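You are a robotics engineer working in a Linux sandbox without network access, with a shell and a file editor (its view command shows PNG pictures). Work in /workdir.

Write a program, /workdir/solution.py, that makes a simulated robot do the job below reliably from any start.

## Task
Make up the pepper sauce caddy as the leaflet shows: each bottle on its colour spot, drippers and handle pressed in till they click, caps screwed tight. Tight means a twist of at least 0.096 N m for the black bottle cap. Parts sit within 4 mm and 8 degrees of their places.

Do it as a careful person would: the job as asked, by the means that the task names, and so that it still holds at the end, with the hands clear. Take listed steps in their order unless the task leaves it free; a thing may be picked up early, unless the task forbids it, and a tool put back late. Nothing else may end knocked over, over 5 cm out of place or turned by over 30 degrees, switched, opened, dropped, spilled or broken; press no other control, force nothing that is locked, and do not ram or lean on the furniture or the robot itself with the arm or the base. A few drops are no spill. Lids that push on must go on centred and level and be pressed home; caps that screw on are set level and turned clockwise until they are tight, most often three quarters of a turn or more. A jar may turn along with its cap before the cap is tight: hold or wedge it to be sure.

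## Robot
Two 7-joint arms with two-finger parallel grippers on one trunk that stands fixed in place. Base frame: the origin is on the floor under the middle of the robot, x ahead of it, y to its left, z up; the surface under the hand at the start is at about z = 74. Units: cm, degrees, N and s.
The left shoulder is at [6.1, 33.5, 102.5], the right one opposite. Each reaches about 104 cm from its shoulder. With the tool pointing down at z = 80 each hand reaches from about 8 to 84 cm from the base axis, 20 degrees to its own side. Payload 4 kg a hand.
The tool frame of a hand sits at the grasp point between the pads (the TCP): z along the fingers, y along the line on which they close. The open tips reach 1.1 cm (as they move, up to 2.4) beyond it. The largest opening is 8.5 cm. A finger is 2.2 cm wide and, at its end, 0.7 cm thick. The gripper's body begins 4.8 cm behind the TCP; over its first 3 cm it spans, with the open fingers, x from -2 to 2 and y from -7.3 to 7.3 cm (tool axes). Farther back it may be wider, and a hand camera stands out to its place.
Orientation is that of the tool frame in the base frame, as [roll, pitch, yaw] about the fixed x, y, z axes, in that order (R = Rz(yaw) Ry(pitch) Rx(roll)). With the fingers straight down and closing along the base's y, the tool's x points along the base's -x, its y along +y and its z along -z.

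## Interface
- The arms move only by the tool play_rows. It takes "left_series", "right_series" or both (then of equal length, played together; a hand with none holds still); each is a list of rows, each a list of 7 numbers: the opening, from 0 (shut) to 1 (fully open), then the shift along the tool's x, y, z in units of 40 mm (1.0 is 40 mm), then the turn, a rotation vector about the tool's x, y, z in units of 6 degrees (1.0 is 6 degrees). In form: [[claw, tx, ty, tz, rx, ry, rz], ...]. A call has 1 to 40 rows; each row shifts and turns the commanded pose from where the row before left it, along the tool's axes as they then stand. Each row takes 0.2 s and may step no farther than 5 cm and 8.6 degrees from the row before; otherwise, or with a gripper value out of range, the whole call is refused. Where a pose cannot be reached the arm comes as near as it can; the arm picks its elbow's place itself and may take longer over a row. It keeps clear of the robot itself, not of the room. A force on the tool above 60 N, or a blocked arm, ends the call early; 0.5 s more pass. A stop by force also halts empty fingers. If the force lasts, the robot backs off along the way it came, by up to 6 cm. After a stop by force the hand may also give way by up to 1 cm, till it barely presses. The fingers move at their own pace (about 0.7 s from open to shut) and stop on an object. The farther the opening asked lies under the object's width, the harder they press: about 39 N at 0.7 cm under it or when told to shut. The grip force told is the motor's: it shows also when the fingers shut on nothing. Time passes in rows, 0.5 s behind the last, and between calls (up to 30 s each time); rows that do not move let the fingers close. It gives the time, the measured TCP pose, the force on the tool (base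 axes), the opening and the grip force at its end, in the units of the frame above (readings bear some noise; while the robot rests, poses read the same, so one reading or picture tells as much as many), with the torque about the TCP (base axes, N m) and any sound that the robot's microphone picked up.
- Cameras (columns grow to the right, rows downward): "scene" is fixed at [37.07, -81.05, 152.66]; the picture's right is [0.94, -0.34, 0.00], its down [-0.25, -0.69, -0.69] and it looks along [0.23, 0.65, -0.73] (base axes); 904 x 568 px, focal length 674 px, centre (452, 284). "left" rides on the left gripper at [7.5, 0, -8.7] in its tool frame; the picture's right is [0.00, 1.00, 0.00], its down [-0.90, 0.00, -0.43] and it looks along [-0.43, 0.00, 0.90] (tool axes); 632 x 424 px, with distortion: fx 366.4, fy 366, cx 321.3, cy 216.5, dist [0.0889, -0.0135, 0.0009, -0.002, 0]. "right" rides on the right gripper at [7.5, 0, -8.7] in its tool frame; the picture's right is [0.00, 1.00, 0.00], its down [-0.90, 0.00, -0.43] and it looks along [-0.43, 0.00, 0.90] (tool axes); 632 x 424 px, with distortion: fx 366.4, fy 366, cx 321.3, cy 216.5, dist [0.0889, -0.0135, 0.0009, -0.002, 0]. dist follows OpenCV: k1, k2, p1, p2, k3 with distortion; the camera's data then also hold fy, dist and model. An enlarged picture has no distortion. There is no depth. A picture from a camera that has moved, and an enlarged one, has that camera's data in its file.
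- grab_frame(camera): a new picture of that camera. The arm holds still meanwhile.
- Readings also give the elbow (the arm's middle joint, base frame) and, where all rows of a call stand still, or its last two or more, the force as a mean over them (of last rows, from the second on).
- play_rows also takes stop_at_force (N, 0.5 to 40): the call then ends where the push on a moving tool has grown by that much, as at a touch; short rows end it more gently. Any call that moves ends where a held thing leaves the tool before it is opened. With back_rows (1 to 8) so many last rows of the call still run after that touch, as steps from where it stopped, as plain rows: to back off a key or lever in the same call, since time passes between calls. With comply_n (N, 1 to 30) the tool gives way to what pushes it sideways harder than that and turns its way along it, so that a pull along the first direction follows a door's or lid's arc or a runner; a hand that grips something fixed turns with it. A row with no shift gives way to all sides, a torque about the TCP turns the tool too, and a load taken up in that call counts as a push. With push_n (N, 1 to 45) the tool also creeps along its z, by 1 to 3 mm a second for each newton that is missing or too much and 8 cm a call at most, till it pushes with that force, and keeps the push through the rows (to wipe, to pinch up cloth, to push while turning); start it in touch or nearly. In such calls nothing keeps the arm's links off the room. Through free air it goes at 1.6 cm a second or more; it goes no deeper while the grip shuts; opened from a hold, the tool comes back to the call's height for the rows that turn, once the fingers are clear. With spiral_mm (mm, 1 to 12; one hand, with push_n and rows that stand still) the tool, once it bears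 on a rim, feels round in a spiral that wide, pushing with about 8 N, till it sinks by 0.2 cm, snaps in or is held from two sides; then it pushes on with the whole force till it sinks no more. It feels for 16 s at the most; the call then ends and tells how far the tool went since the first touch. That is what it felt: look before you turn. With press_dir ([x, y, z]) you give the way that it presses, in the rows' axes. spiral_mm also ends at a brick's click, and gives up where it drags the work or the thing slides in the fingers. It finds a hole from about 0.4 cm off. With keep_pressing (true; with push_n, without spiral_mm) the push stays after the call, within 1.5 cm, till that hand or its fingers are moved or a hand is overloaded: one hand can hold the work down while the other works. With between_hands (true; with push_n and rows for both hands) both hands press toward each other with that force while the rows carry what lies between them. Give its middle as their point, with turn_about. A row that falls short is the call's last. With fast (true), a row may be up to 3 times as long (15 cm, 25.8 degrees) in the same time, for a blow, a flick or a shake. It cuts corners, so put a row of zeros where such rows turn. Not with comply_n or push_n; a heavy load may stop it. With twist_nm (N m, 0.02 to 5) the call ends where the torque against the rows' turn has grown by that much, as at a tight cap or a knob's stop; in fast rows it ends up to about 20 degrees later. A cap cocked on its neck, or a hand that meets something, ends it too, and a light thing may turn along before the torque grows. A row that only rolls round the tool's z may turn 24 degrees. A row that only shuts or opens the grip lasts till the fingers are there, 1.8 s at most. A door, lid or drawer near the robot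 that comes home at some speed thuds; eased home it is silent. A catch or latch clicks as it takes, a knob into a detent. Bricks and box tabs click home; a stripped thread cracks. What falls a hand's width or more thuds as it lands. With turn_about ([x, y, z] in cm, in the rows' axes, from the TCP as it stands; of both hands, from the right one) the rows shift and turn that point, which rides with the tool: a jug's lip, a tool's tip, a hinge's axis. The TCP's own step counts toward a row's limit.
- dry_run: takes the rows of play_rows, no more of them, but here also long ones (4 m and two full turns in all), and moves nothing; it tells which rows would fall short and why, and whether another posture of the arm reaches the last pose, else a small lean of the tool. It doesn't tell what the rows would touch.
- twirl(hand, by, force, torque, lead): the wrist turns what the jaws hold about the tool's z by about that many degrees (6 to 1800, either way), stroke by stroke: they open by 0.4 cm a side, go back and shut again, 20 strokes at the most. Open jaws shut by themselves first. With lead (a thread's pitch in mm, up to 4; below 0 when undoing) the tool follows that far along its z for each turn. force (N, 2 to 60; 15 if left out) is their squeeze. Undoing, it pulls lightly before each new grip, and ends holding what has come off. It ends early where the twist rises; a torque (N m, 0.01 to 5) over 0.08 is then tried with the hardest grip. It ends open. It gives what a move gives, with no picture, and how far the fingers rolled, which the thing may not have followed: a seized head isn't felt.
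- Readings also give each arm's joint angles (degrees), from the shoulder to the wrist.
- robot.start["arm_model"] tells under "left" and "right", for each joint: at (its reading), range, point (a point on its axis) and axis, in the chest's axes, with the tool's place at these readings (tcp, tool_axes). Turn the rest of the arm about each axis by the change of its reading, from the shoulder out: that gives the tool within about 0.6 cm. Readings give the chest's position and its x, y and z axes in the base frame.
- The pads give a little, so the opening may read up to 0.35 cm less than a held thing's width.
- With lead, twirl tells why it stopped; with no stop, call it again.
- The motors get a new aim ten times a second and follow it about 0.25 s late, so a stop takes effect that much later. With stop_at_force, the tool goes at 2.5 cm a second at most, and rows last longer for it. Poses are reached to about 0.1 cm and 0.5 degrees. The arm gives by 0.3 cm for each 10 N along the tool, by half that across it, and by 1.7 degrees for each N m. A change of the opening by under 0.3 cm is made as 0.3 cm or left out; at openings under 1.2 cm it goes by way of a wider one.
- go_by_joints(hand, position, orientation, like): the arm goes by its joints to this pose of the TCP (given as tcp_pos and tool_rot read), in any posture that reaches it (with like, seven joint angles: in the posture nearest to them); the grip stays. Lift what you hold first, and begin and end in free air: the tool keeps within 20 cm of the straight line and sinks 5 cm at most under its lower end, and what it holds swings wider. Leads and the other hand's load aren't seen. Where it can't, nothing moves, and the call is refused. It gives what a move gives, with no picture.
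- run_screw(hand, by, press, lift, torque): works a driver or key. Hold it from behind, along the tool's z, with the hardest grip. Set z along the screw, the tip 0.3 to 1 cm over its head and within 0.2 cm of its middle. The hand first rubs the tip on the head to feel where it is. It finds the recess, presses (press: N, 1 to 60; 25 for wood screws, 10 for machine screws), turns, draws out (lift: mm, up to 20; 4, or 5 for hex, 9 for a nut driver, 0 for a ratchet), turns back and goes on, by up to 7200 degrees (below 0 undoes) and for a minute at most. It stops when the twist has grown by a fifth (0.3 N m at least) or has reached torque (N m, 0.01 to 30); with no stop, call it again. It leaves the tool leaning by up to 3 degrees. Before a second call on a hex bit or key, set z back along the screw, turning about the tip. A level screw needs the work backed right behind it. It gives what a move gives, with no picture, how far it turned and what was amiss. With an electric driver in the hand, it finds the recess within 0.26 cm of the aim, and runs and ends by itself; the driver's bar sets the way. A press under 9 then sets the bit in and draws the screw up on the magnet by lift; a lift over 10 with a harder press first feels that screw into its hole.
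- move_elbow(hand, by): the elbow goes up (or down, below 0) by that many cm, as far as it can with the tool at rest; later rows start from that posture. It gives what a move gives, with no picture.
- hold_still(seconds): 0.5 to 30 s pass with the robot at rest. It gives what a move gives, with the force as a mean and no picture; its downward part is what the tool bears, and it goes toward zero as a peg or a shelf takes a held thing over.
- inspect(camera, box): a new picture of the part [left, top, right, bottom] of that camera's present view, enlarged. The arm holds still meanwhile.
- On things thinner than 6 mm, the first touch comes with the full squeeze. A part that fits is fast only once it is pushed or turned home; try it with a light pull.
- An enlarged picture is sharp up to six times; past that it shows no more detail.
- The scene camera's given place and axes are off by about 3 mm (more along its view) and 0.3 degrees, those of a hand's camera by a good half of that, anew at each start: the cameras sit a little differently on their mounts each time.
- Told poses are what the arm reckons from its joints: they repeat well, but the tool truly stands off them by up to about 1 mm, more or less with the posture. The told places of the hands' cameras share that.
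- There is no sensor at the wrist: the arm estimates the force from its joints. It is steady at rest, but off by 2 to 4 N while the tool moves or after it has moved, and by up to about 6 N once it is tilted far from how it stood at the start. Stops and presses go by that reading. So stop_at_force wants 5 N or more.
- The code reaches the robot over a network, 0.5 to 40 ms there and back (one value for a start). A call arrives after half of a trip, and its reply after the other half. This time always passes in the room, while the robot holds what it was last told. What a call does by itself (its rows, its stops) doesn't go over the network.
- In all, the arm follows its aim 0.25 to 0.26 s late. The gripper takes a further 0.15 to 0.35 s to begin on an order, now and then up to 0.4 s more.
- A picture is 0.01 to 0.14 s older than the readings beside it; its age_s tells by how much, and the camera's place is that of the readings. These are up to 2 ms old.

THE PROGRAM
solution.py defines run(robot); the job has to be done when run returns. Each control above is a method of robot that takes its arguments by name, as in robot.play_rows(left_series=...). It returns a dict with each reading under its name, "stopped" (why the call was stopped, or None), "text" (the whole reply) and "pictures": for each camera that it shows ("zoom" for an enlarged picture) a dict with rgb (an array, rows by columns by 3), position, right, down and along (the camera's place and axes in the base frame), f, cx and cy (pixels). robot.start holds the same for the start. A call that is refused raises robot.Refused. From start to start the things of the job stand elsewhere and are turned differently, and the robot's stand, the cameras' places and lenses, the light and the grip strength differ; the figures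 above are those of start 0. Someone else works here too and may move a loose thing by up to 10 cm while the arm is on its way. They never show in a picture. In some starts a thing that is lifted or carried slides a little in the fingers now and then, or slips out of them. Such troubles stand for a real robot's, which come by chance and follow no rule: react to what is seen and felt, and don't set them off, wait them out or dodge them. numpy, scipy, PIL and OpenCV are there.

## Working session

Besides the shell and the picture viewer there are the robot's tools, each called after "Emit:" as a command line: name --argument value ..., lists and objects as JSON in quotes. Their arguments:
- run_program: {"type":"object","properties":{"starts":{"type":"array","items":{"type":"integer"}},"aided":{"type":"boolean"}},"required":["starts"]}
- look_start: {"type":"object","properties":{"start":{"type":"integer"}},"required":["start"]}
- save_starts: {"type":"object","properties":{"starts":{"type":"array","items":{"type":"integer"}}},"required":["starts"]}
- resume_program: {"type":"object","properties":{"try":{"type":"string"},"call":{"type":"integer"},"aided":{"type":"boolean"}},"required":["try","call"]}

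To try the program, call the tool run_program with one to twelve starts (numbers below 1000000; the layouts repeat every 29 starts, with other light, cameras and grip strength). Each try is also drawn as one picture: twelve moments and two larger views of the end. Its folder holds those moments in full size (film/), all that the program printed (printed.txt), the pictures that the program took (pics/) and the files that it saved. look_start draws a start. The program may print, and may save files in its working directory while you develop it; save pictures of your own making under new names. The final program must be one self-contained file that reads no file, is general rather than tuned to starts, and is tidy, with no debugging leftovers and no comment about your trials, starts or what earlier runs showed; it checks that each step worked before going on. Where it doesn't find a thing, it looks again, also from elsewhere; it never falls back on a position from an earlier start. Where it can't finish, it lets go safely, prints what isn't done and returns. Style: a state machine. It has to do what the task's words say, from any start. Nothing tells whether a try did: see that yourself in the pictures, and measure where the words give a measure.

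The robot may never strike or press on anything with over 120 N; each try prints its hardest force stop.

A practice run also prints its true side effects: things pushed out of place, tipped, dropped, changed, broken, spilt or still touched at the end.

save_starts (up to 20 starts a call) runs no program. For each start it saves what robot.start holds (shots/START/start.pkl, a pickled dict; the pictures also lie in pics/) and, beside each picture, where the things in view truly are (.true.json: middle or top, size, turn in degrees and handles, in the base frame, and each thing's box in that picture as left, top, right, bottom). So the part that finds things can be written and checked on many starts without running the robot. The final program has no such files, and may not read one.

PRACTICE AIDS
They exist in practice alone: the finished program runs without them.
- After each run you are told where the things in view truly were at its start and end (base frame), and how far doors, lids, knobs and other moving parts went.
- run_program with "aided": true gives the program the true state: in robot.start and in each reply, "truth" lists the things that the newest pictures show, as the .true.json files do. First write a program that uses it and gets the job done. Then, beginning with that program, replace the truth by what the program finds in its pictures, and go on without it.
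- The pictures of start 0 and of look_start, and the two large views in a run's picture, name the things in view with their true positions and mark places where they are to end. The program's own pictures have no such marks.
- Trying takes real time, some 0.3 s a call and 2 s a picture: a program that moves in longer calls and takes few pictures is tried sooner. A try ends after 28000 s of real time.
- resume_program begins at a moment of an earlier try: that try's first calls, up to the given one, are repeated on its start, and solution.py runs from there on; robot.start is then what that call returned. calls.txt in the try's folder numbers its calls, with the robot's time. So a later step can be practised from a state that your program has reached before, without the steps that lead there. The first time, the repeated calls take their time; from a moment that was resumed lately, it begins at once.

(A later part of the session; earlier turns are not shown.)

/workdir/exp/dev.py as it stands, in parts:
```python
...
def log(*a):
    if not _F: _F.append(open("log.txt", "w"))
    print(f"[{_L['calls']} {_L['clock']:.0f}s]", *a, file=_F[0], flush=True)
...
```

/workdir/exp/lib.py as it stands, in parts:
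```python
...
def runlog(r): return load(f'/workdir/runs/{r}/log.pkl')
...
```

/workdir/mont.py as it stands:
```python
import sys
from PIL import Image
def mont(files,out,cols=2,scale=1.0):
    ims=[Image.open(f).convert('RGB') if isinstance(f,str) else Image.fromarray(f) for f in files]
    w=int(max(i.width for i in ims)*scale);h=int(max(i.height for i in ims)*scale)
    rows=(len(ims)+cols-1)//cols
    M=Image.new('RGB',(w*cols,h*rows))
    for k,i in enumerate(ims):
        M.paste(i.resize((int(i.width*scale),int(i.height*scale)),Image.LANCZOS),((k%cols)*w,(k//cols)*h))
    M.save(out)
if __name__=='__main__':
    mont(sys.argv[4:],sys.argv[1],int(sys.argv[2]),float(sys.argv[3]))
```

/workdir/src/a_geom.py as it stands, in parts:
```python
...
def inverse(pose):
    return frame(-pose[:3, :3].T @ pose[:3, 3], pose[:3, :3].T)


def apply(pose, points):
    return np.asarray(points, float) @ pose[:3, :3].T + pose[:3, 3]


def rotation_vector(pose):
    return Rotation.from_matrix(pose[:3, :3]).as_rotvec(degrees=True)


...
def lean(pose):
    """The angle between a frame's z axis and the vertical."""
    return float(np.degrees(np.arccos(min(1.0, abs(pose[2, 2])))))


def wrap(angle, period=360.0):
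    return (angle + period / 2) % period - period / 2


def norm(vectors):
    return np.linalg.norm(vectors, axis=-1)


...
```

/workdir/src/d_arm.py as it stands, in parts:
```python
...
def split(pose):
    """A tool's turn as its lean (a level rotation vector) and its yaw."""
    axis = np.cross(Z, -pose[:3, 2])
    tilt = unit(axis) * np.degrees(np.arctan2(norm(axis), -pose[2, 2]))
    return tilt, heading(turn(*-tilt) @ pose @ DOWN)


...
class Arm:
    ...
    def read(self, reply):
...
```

View /workdir/tmp/a.png

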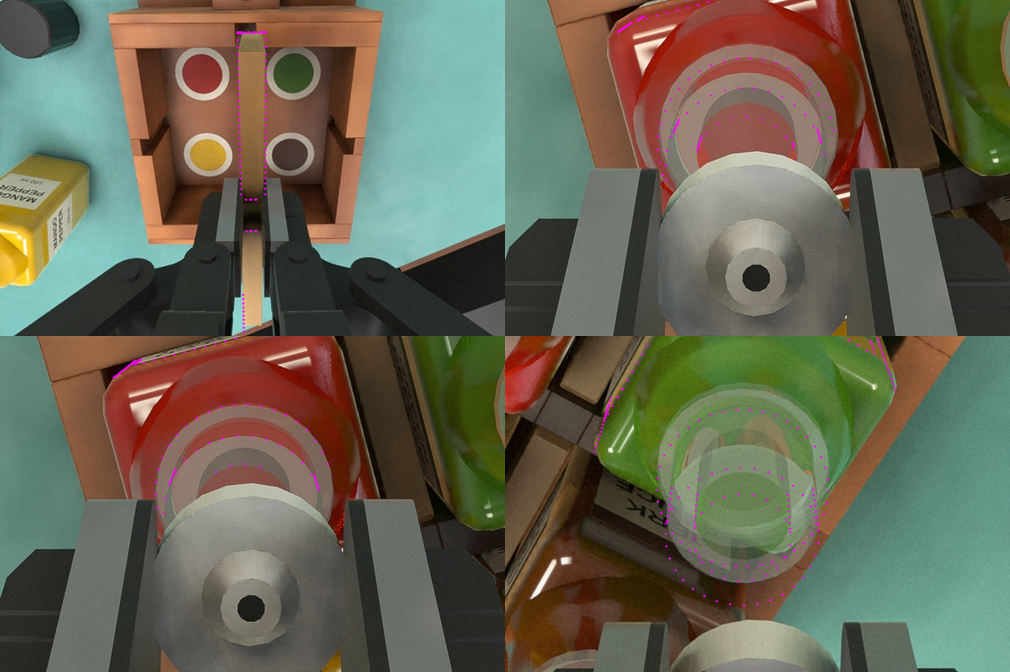

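```bash
cd /workdir && cat > exp/slides.py <<'EOF'
"true in-hand deviations from the nominal grip, and the fit's error"
exec(open('/workdir/exp/lib.py').read())
import os,collections
MID={'long divider':2.2,'short divider':2.2,'handle':7.95,'dripper':1.0,'cap':1.6,'caddy':2.6}
KEY={'long divider':'long','short divider':'short','handle':'handle','dripper':'white dr','cap':'cap','caddy':'gift'}
cnt=collections.Counter()
for d in sorted(glob.glob(f'/workdir/runs/{sys.argv[1]}*')):
    r=os.path.basename(d); L=runlog(r); prev=None
    for i,f in enumerate(L['fits']):
        if f['tag']=='load':
            k=f['kind']; c=np.array([0,0,MID.get(k,5.6)]); T=f['arm'][0]
            ts=[t for t in f['truth'] if KEY.get(k,k.split()[0]+' sauce') in t['name']]
            if not ts: continue
            b,a=apply(f['before'],c),apply(f['after'],c); t=min(ts,key=lambda t:norm(t['centre']-a)); tc=np.array(t['centre'])
            slide=(tc-b)@T[:3,:3]; err=(tc-a)@T[:3,:3]; rot=rotation_vector(inverse(T)@f['after']@inverse(f['before'])@T)
            cnt[k.split()[-1]]+=1
            if norm(slide)>.38 or norm(err)>.33 or norm(rot)>2.5 or abs(t['tilt']-lean(f['after']))>1.6:
                print(r[4:],i,f['state'],k,'slide',slide,'err',err,'rot',rot,'tilt',t['tilt'],f"{lean(f['after']):.1f} s{f['support']:.2f}")
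print(cnt)
EOF
python3 exp/slides.py 011 | sed -E 's/\[ +/[/g; s/ +/ /g'
```

```text
start0 44 aim dripper slide [0.14 0.02 -0.13] err [0.19 -0.16 -0.12] rot [0.16 0.54 0. ] tilt 2 0.1 s0.73
start1 9 aim short divider slide [-0.12 -0.03 -0.2 ] err [-0.04 -0.12 -0.16] rot [0.05 -2.24 0.03] tilt 0 2.3 s0.64
start1 11 enter short divider slide [-0.11 -0.07 -0.2 ] err [-0.13 -0.08 -0.17] rot [0.02 -0.31 -0.19] tilt 2 0.3 s0.72
start10 58 aim cap slide [0.01 -0.03 -0.06] err [0.06 -0.03 0.08] rot [0.44 -3.16 -0. ] tilt 0 3.1 s0.74
start12 6 aim short divider slide [-0.26 0.03 -0.09] err [-0.31 0.18 0.02] rot [-0.03 -0.67 0.06] tilt 1 0.7 s0.63
start12 8 enter short divider slide [-0.3 0.14 -0.08] err [-0.28 0.19 -0.07] rot [-0.01 -0.22 0.06] tilt 1 0.2 s0.59
start2 4 aim long divider slide [-0.14 0.03 0.73] err [-0.4 -0.04 0.71] rot [0.15 -6.78 -0.48] tilt 0 6.9 s0.60
start3 11 enter short divider slide [-0. 0.08 0.07] err [-0.08 0.1 -0.19] rot [0.01 -5.45 -0.6 ] tilt 1 5.4 s0.68
start4 6 aim short divider slide [-0.22 0.05 0.71] err [-0.37 0.23 0.82] rot [-0.09 -1.19 -0.19] tilt 13 1.3 s0.55
start4 8 enter short divider slide [-0.37 0.17 0.87] err [-0.01 0.13 0.05] rot [-0.09 -10.93 0.33] tilt 12 11.2 s0.64
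start4 28 aim yellow bottle slide [-0.02 -0.04 0.48] err [-0.01 -0.02 0.07] rot [0.37 -0.14 -0.05] tilt 0 0.1 s0.71
start4 67 aim cap slide [0.12 0.03 -0.02] err [-0.08 0.19 0.09] rot [0.35 -3.26 -0. ] tilt 0 3.2 s0.74
start5 1 aim caddy slide [-0.48 0.02 1.25] err [-0.04 0.01 0.03] rot [0.35 -0.03 -0. ] tilt 1 0.5 s0.85
start7 6 aim short divider slide [-0.04 -0.02 -0.11] err [0.34 -0.17 -0.34] rot [-0.38 -0.59 -0.04] tilt 0 0.7 s0.65
start7 8 enter short divider slide [0.27 -0.09 -0.36] err [0.25 -0.11 -0.36] rot [-0.05 0.07 -0.12] tilt 0 0.3 s0.67
start7 37 aim dripper slide [-0.14 -0.05 -0.22] err [0.07 -0.31 -0.18] rot [-0.25 -0.08 0. ] tilt 0 0.2 s0.76
start7 41 aim dripper slide [-0.03 0.04 -0.15] err [0.18 -0.22 -0.15] rot [0.39 -0.31 -0. ] tilt 3 0.4 s0.73
start7 53 aim cap slide [-0.08 -0.06 -0.08] err [-0.03 -0.36 0.1 ] rot [0.15 -3.07 -0. ] tilt 0 3.3 s0.75
start8 4 aim long divider slide [-0.11 -0.02 0.45] err [-0.04 -0.07 -0.04] rot [-0.07 -0.24 -0.08] tilt 0 0.4 s0.90
Counter({'divider': 57, 'bottle': 55, 'cap': 46, 'dripper': 41, 'handle': 27, 'caddy': 7})
```

```bash
cd /workdir && cat > solution.py <<'EOF'
import numpy as np
from scipy.spatial.transform import Rotation
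def run(robot):
    r=robot.start
    R=Rotation.from_euler('xyz',r['left_tool_rot'],degrees=True).as_matrix()
    up=R[2]
    def show(t,r): print(t,r['left_tcp_pos'],r['left_ft_force'],[l for l in r['text'].split('\n') if not l.startswith(('clock','left_','right_','chest'))])
    show('start',r)
    r=robot.play_rows(left_series=[[0]*7]*7,push_n=42.,press_dir=(-up).tolist()); show('push',r)
    for k in range(3):
        r=robot.play_rows(left_series=[[0,*(up*0.84/4).tolist(),0,0,0]]*2); show('up1.68',r)
EOF
```

```text
(no output)
```

Emit:
resume_program --try "011_start3" --call 397

```text
start 3: the program ran to its end; ended at 884 s after 4 calls; force stops 0; side effects: none; picture: runs/012_start3/film.png
truly, at the start (base frame, cm): gift caddy middle [64.2, -2.0, 76.6], turned -115.0 degrees; long pale divider middle [56.7, 20.6, 76.6], turned -57.0 degrees; short dark divider middle [60.5, 23.0, 76.6], turned -57.0 degrees; red sauce bottle middle [39.9, 5.1, 79.6], turned 14.0 degrees; yellow sauce bottle middle [59.4, 44.5, 79.6], turned 40.0 degrees; green sauce bottle middle [52.2, -17.6, 79.6], turned 74.0 degrees; brown sauce bottle middle [31.2, 26.4, 79.6], turned -105.0 degrees; white dripper middle [59.9, -18.6, 75.0], turned 122.0 degrees; black bottle cap middle [46.2, -43.1, 75.6], turned 126.0 degrees; white dripper middle [51.5, -8.4, 75.0], turned -159.0 degrees; black bottle cap middle [72.2, -25.3, 75.6], turned -165.0 degrees; white dripper middle [73.5, -37.5, 75.0], turned 4.0 degrees; black bottle cap middle [74.3, -32.7, 75.6], turned -177.0 degrees; white dripper middle [74.6, -43.2, 75.0], turned -6.0 degrees; black bottle cap middle [58.5, -50.7, 75.6], turned 93.0 degrees; caddy handle middle [64.2, 25.5, 82.3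], turned -57.0 degrees
truly, at the end (base frame, cm): gift caddy middle [54.2, 2.1, 76.6], turned -175.0 degrees; long pale divider middle [54.2, 2.0, 77.0], turned 5.0 degrees; short dark divider middle [54.2, 2.1, 77.0], turned -85.0 degrees; red sauce bottle middle [56.6, 5.1, 80.4], turned 3.0 degrees; yellow sauce bottle middle [51.4, 4.6, 80.4], turned 3.0 degrees; green sauce bottle middle [57.1, -0.3, 80.4], turned 92.0 degrees; brown sauce bottle middle [51.9, -0.7, 80.4], turned -87.0 degrees; white dripper middle [57.1, -0.3, 86.2], turned 126.0 degrees; white dripper middle [51.9, -0.7, 86.2], turned -157.0 degrees; black bottle cap middle [51.9, -0.7, 86.0], turned -132.0 degrees; black bottle cap middle [57.1, -0.3, 86.0], turned -145.0 degrees; black bottle cap middle [51.4, 4.6, 86.0], turned 139.0 degrees; caddy handle middle [54.2, 2.1, 82.8], turned 5.0 degrees; divider rack middle [60.5, 23.1, 75.2], turned -57.0 degrees; dripper rack middle [60.0, -32.0, 74.6], turned -90.0 degrees; caddy leaflet middle [92.3, -8.6, 87.3], turned -102.0 degrees
start [54.26, 2.2, 93.21] [-1.5, 1.4, 1.2] ["left joints allow a turn about the tool's z of: [240.0, -160.0]", "stopped in row 8 (left hand): the force on the tool changed by as much as was asked; the commanded pose now lies on the row's line, as far along as the tool got"]
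push [54.24, 2.19, 93.06] [-11.9, 6.7, 41.6] ["left joints allow a turn about the tool's z of: [250.0, -170.0]", 'heard: snap']
up1.68 [54.28, 2.18, 93.08] [-6.1, 2.5, 18.8] ["left joints allow a turn about the tool's z of: [250.0, -160.0]"]
up1.68 [54.24, 2.23, 93.58] [-1.0, 0.2, -2.4] ["left joints allow a turn about the tool's z of: [240.0, -160.0]"]
up1.68 [54.22, 2.24, 95.32] [-2.8, -2.4, -2.3] ["left joints allow a turn about the tool's z of: [240.0, -160.0]"]
```

```bash
cd /workdir && grep -n -A9 "== cap of the brown" runs/011_start3/log.txt | tail -4 | cut -c1-330;  grep -h -A4 "^\S* \S* before caddy" runs/011_start3/log.txt | head -5 | sed -E 's/\[ +/[/g; s/ +/ /g' | cut -c1-330; python3 - <<'EOF'
import re,glob
for f in sorted(glob.glob('/workdir/runs/011_*/log.txt')):
    t=open(f).read()
    b=re.findall(r'before caddy (\S+) bottle-caddy (\S+) cap-bottle (\S+)',t); a=re.findall(r'tighten caddy (\S+) bottle-caddy (\S+) cap-bottle (\S+) z (\S+)',t)
    print(f.split('/')[-2][4:],[f"{float(x[1]):.0f}>{float(y[1]):.0f} c{(float(y[2])-float(x[2])+180)%360-180:.0f} k{float(y[0])-float(x[0]):.0f}" for x,y in zip(b,a)])
EOF
grep -B6 -A12 "rolled: 3" runs/011_start0/log.txt | sed -E 's/\[ +/[/g; s/ +/ /g' | cut -c1-260 | head -12
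```

```text
105-[245 396s]      play_rows {'stop_at_force': 9} off [ 0.07 -0.08  1.87] F [-1.2 -1.2 -0.7] T [ 0.39 -0.14 -0.09] w 2.84 | stopped in row 9 (right hand): the force on the tool changed by as much as was asked; the commanded pose now lies on the row's line, as far along as the tool got | 
106-[245 396s] lower left [-0.02 -0.04  1.45 -0.14 -0.02  0.19] misses 0
107-[248 457s]      twirl {'by': 900, 'force': 20, 'torque': 0.06, 'lead': 2.5} off [ 0.12 -0.3  -0.58] F [-0.7 -1.2 -0.1] T [ 0.26 -0.2  -0.05] w 4.4 | the twist at the wrist rose to the torque asked for | fingers rolled: 692.0 / strokes: 6 / stopped: the twist at the wrist rose to the torque asked for
108-[248 457s] before caddy -175.0 bottle-caddy -5.0 cap-bottle -35.0
[248 457s] before caddy -175.0 bottle-caddy -5.0 cap-bottle -35.0
[251 466s] play_rows {'push_n': 20.0, 'twist_nm': 0.22} off [0.09 0.15 0.01] F [-1.6 0. -1. ] T [-0.05 -0.1 -0.04] w 2.88 | stopped in row 19 (right hand): the torque grew by the amount asked; the commanded pose is now the measured one | 
[252 470s] play_rows {'push_n': 20.0, 'twist_nm': 0.22} off [0.04 0.03 -0.01] F [-1.5 -1.4 -0.3] T [0.12 -0.07 -0.04] w 2.88 | stopped in row 13 (right hand): the torque grew by the amount asked; the commanded pose is now the measured one | 
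[252 470s] tighten caddy -175.0 bottle-caddy -3.0 cap-bottle -45.0 z 86.0
[255 472s] #48 see cap sup 0.66 [0.25 -0.12 -0.07 -0.08 -0.01 0. ] true black bot d[-0.03 -0.09 0.06] yaw12 tilt0
start0 ['-4>-3 c1 k0', '-5>-4 c-13 k0', '-4>-3 c-9 k-1', '-4>-4 c-8 k0', '-6>-5 c0 k0']
start1 ['-5>-4 c-6 k0', '-6>-4 c0 k0', '-4>-2 c-8 k-1', '-5>-3 c-9 k0']
start10 ['-4>-2 c1 k0', '-5>-5 c-3 k0', '-5>-3 c-2 k0', '-5>1 c0 k-1']
start12 ['-5>-3 c-6 k0', '-5>-2 c-16 k0', '-4>-4 c-6 k0', '-4>-3 c-13 k-1']
start14 ['-5>-4 c-9 k0', '-4>-3 c-6 k0', '-4>-3 c-2 k0', '-5>-3 c-1 k0']
start2 []
start3 ['-5>-3 c-10 k0', '-5>-4 c-10 k0', '-5>-3 c-11 k0', '-4>-2 c-7 k0']
start4 ['-5>-3 c-6 k0', '-5>-1 c-14 k-1', '-3>-2 c-5 k1', '-6>-3 c-8 k-1']
start5 ['-6>-1 c0 k-1', '-5>-2 c-2 k0', '-3>-1 c-5 k0', '-4>-1 c0 k0']
start6 ['-4>-3 c-8 k0', '-3>-3 c0 k0', '-4>-2 c-7 k0', '-4>-3 c-5 k0']
start7 ['-6>-4 c-10 k0', '-5>-4 c-11 k0', '-3>-3 c-7 k0', '-3>-3 c-6 k0']
start8 []
[353 782s] lower left [0.02 0.03 0.64 -0.08 -0.09 0.06] misses 0
[356 850s] twirl {'by': 900, 'force': 20, 'torque': 0.06, 'lead': 2.5} off [0.39 -0.02 -0.54] F [-0.9 0.1 1.7] T [-0.2 0.06 0.07] w 4.45 | the twist at the wrist rose to the torque asked for | fingers rolled: 700.0 / strokes: 7 / stopped: the twist at the wris
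[356 850s] before caddy -169.0 bottle-caddy -4.0 cap-bottle 174.0
[359 856s] play_rows {'push_n': 20.0, 'twist_nm': 0.22} off [0.11 0. 0. ] F [-1.1 -1.2 1. ] T [0.04 0.1 0.23] w 2.97 | stopped in row 10 (right hand): the torque grew by the amount asked; the commanded pose is now the measured one | 
[360 863s] play_rows {'push_n': 20.0, 'twist_nm': 0.22} off [0.12 0.05 -0.28] F [-4.3 -4.1 19.9] T [-0.19 0.11 0.3 ] w 2.88 | None | 
[361 865s] tighten caddy -169.0 bottle-caddy -4.0 cap-bottle 166.0 z 86.0
[362 877s] twirl {'by': 900, 'force': 20, 'torque': 0.06, 'lead': 2.5} off [-0.03 0. 0. ] F [-0.9 1.2 0.9] T [-0.13 -0.11 -0.16] w 4.28 | the twist at the wrist rose to the torque asked for | fingers rolled: 3.0 / strokes: 2 / stopped: the twist at the wrist r
[362 877s] before caddy -171.0 bottle-caddy -6.0 cap-bottle 166.0
[365 883s] play_rows {'push_n': 20.0, 'twist_nm': 0.22} off [0.09 0.08 -0.01] F [-1.7 0.6 1.1] T [-0.2 -0.01 -0.08] w 2.88 | stopped in row 14 (right hand): the torque grew by the amount asked; the commanded pose is now the measured one | 
[366 886s] play_rows {'push_n': 20.0, 'twist_nm': 0.22} off [0.05 0.04 0. ] F [-0.9 0.3 1.2] T [-0.05 0.04 -0.15] w 2.88 | stopped in row 10 (right hand): the torque grew by the amount asked; the commanded pose is now the measured one | 
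[366 886s] tighten caddy -171.0 bottle-caddy -5.0 cap-bottle 166.0 z 86.0
[369 888s] #66 see cap sup 0.85 [0.32 0.26 0.05 -0.11 0.15 -0. ] true black bot d[0.21 0.06 0.06] yaw-7 tilt0
```

```bash
cd /workdir && cat > exp/caps.py <<'EOF'
"total turn of each cap on its bottle, from the truth"
exec(open('/workdir/exp/lib.py').read())
import os,re
rows=[]
for d in sorted(glob.glob(f'/workdir/runs/{sys.argv[1]}*')):
    r=os.path.basename(d); L=runlog(r); last=None; t=open(d+'/log.txt').read()
    blks=[b for b in re.split(r'\n(?=\[\d+ \d+s\] plan ==)',t) if 'rolled' in b]; k=0
    for f in L['fits']:
        if f['kind']!='cap' or not f['truth']: continue
        near=lambda n:min([t for t in f['truth'] if n in t['name']],key=lambda t:norm(np.array(t['centre'][:2])-f['after'][:2,3]))
        if f['tag']=='load': last=near('cap')['yaw']-near('sauce')['yaw']
        if f['state']=='check':
            end=near('cap')['yaw']-near('sauce')['yaw']; tot=720+wrap(last-end)
            b=blks[k]; k+=1; c0=float(re.findall(r'before caddy \S+ bottle-caddy \S+ cap-bottle (\S+)',b)[0])
            rows.append((tot,720+wrap(last-c0),float(re.findall(r'rolled: ([\d.]+)',b)[0]),re.findall(r'stopped in row (\d+) \(\w+ hand\): the torque',b),wrap(near('sauce')['yaw']-near('gift')['yaw'],90),r[4:]))
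for x in sorted(rows): print(f'{x[0]:.0f} twirl {x[1]:.0f} r{x[2]:.0f}',','.join(x[3]),f'b{x[4]:.0f}',x[5][5:],end=' | ')
EOF
python3 exp/caps.py 011; grep -v "^$" exp/tq.py | head -30
```

```text
707 twirl 707 r696 13,8 b-1 5 | 710 twirl 710 r709 20,10 b1 10 | 712 twirl 712 r709 16,13 b-2 6 | 713 twirl 711 r700 14,6 b-2 5 | 713 twirl 711 r706 4,16 b-5 10 | 713 twirl 713 r716 10,11 b-4 1 | 713 twirl 714 r703 7,25 b-2 10 | 714 twirl 713 r706 10,12 b-2 14 | 714 twirl 714 r700 11,14 b-1 5 | 716 twirl 703 r672 16,21 b-4 0 | 717 twirl 710 r705 14,18 b-2 3 | 717 twirl 718 r692 9,13 b-3 0 | 718 twirl 713 r702 24,12 b-1 5 | 718 twirl 716 r693 11,13 b-3 14 | 718 twirl 716 r693 13,13 b-3 10 | 719 twirl 709 r689 24,10 b-4 3 | 719 twirl 713 r702 18,10 b-3 4 | 720 twirl 704 r672 29,10 b-2 12 | 720 twirl 707 r672 27,27 b-3 12 | 720 twirl 709 r684 28,19 b-4 7 | 720 twirl 709 r686 24,10 b-3 3 | 720 twirl 710 r687 24,10 b-4 7 | 720 twirl 710 r692 19,13 b-3 3 | 720 twirl 711 r692 23,10 b-4 14 | 720 twirl 711 r699 31,10 b-3 1 | 720 twirl 712 r693 10,20 b-3 6 | 720 twirl 712 r693 18,13 b-2 1 | 720 twirl 712 r699 11,24 b-3 4 | 720 twirl 712 r700 10,14,10 b-5 0 | 720 twirl 713 r704 15,15 b-3 7 | 720 twirl 714 r694 11,20 b-4 1 | 720 twirl 714 r696 15,14 b-3 14 | 720 twirl 714 r700 22,18 b-3 7 | 720 twirl 714 r712 17,14 b-4 12 | 720 twirl 715 r689 10,19 b-2 4 | 721 twirl 712 r703 26,11 b-3 0 | 721 twirl 714 r713 23,14 b-2 6 | 721 twirl 715 r702 15,17 b-3 12 | 722 twirl 707 r673 28,10 b-1 4 | 723 twirl 718 r719 25,14 b-3 6 | np.set_printoptions(precision=2, suppress=True)
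def run(robot):
    side="left"
    def tell(tag,r):
        T=r.get("truth",[]); p=np.array(r[side+"_tcp_pos"])
        g=lambda n:min([t for t in T if n in t["name"]] or [dict(yaw=0,centre=[0,0,0])],key=lambda t:norm(np.array(t["centre"])-p))
        snd=[l for l in r["text"].split("\n") if l.startswith(("heard","fingers"))]
        print(tag,"y%.1f"%r[side+"_tool_rot"][2],"z%.2f"%p[2],"Fz",r[side+"_ft_force"][2],"Tz",r[side+"_ft_torque"][2],"cad",g("gift")["yaw"],"bot",g("brown")["yaw"],"cap",g("cap")["yaw"],g("cap")["centre"][2],(r["stopped"] or "")[:70],snd)
    tell("start",robot.start)
    for by in (300,300,400):
        r=robot.twirl(hand=side,by=by,force=20,torque=0.06,lead=2.5); r2=robot.grab_frame(camera=side); r["truth"]=r2["truth"]; tell("twirl",r)
        if r["stopped"]: break
    o=2.2/8.5
    P=lambda rows,**k:robot.play_rows(**{side+"_series":rows},**k)
    tell("shut",P([[o,0,0,0,0,0,0]]))
    tell("push",P([[o,0,0,0,0,0,0]]*6,push_n=15,keep_pressing=True))
    for lim in (.1,.1,.15,.15):
        tell("tw%.2f"%lim,P([[o,0,0,0,0,0,0]]*3+[[o,0,0,0,0,0,.25]]*30,push_n=15,twist_nm=lim))
    tell("down",P([[o,0,0,.1,0,0,0]]))
    for i in range(12): tell("step",P([[o,0,0,0,0,0,.5]]))
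```

```bash
cd /workdir && cat > exp/tq.py <<'EOF'
def run(robot):
    side="right"
    def tell(tag,r):
        T=robot.grab_frame(camera=side)["truth"]; p=np.array(r[side+"_tcp_pos"])
        g=lambda n:min([t for t in T if n in t["name"]] or [dict(yaw=0,centre=[0,0,0])],key=lambda t:norm(np.array(t["centre"])-p))
        snd=[l for l in r["text"].split("\n") if l.startswith(("heard","fingers"))]
        print(tag,"y%.1f"%r[side+"_tool_rot"][2],"z%.2f"%p[2],"Fz",r[side+"_ft_force"][2],"Tz",r[side+"_ft_torque"][2],"cad",g("gift")["yaw"],"b",wrap(g("brown")["yaw"]-g("gift")["yaw"],90),"c",wrap(g("cap")["yaw"]-g("brown")["yaw"]),(r["stopped"] or "")[:50],*snd)
    tell("start",robot.start)
    o=2.2/8.5; S=[[o,0,0,0,0,0,0]]; R=lambda n,d=1:[[o,0,0,0,0,0,d/6]]*n
    P=lambda rows,**k:robot.play_rows(**{side+"_series":rows},**k)
    tell("shut",P(S)); tell("back",P(R(3,-2)+S*3))
    tell("push",P(S*7,push_n=20,keep_pressing=True))
    for i in range(10): tell("+3",P(R(3)+S*3,push_n=20,keep_pressing=True))
    tell("up",P([[o,0,0,-1.1/4,0,0,0]]+S*3))
    tell("back",P(R(3,-2)+S*3)); tell("back",P(R(2,-2)+S*3))
    tell("hard",robot.twirl(hand=side,by=60,force=60,torque=1.5))
EOF
cat src/a_geom.py exp/tq.py > solution.py
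```

```text
(no output)
```

Emit:
resume_program --try "011_start3" --call 248 --aided true

```text
start 3: the program ran to its end; ended at 490 s after 35 calls; force stops 0; side effects: none; picture: runs/013_start3/film.png
truly, at the start (base frame, cm): gift caddy middle [64.2, -2.0, 76.6], turned -115.0 degrees; long pale divider middle [56.7, 20.6, 76.6], turned -57.0 degrees; short dark divider middle [60.5, 23.0, 76.6], turned -57.0 degrees; red sauce bottle middle [39.9, 5.1, 79.6], turned 14.0 degrees; yellow sauce bottle middle [59.4, 44.5, 79.6], turned 40.0 degrees; green sauce bottle middle [52.2, -17.6, 79.6], turned 74.0 degrees; brown sauce bottle middle [31.2, 26.4, 79.6], turned -105.0 degrees; white dripper middle [59.9, -18.6, 75.0], turned 122.0 degrees; black bottle cap middle [46.2, -43.1, 75.6], turned 126.0 degrees; white dripper middle [51.5, -8.4, 75.0], turned -159.0 degrees; black bottle cap middle [72.2, -25.3, 75.6], turned -165.0 degrees; white dripper middle [73.5, -37.5, 75.0], turned 4.0 degrees; black bottle cap middle [74.3, -32.7, 75.6], turned -177.0 degrees; white dripper middle [74.6, -43.2, 75.0], turned -6.0 degrees; black bottle cap middle [58.5, -50.7, 75.6], turned 93.0 degrees; caddy handle middle [64.2, 25.5, 82.3], turned -57.0 degrees
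truly, at the end (base frame, cm): gift caddy middle [55.3, 0.4, 76.6], turned 157.0 degrees; long pale divider middle [55.3, 0.5, 77.0], turned -23.0 degrees; short dark divider middle [55.3, 0.4, 77.0], turned -113.0 degrees; red sauce bottle middle [58.9, 1.9, 80.4], turned -23.0 degrees; yellow sauce bottle middle [54.0, 4.1, 80.4], turned -24.0 degrees; green sauce bottle middle [56.7, -3.1, 80.4], turned 67.0 degrees; brown sauce bottle middle [51.8, -1.0, 80.4], turned -121.0 degrees; white dripper middle [56.7, -3.1, 86.2], turned 100.0 degrees; black bottle cap middle [46.2, -43.1, 75.6], turned 126.0 degrees; white dripper middle [51.8, -1.0, 86.2], turned 169.0 degrees; black bottle cap middle [51.8, -1.0, 86.0], turned -166.0 degrees; white dripper middle [54.0, 4.1, 86.2], turned 25.0 degrees; black bottle cap middle [74.3, -32.7, 75.6], turned -177.0 degrees; white dripper middle [58.9, 1.9, 86.2], turned 0.0 degrees; black bottle cap middle [58.5, -50.7, 75.6], turned 93.0 degrees; caddy handle middle [64.3, 25.5, 82.3], turned -57.0 degrees
start y-81.1 z87.90 Fz -0.1 Tz -0.05 cad -175.0 b -5.0 c -35.0 the twist at the wrist rose to the torque asked fo fingers rolled: 692.0
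shut y-81.1 z87.90 Fz -0.1 Tz -0.06 cad -175.0 b -5.0 c -36.0 
back y-74.9 z87.90 Fz -2.0 Tz -0.09 cad -175.0 b 1.0 c -35.0 
push y-74.9 z87.89 Fz 19.3 Tz -0.11 cad -175.0 b 1.0 c -35.0 
+3 y-77.6 z87.88 Fz 19.1 Tz 0.0 cad -175.0 b -1.0 c -36.0 
+3 y-80.7 z87.89 Fz 19.7 Tz 0.06 cad -175.0 b -2.0 c -38.0 
+3 y-83.3 z87.89 Fz 19.4 Tz 0.1 cad -175.0 b -2.0 c -41.0 
+3 y-86.4 z87.88 Fz 20.6 Tz 0.13 cad -175.0 b -3.0 c -43.0 
+3 y-89.1 z87.88 Fz 20.3 Tz 0.22 cad -175.0 b -3.0 c -45.0 
+3 y-92.2 z87.85 Fz 19.9 Tz 0.32 cad -175.0 b -5.0 c -45.0 
+3 y-95.0 z87.82 Fz 19.9 Tz 0.29 cad -175.0 b -7.0 c -45.0 
+3 y-98.4 z87.72 Fz 19.7 Tz 0.27 cad -175.0 b -8.0 c -45.0 
+3 y-101.6 z87.57 Fz 19.7 Tz 0.11 cad -175.0 b -8.0 c -45.0 
+3 y-104.5 z87.37 Fz 20.0 Tz 0.15 cad -175.0 b -8.0 c -45.0 
up y-104.5 z87.37 Fz 3.7 Tz 0.19 cad -175.0 b -8.0 c -45.0 
back y-99.0 z87.39 Fz 2.9 Tz -0.07 cad -175.0 b -2.0 c -45.0 
back y-95.1 z87.39 Fz 3.6 Tz -0.1 cad -175.0 b 1.0 c -45.0 
hard y-154.8 z87.41 Fz -1.3 Tz -0.02 cad 157.0 b -8.0 c -45.0  fingers rolled: 60.0
```

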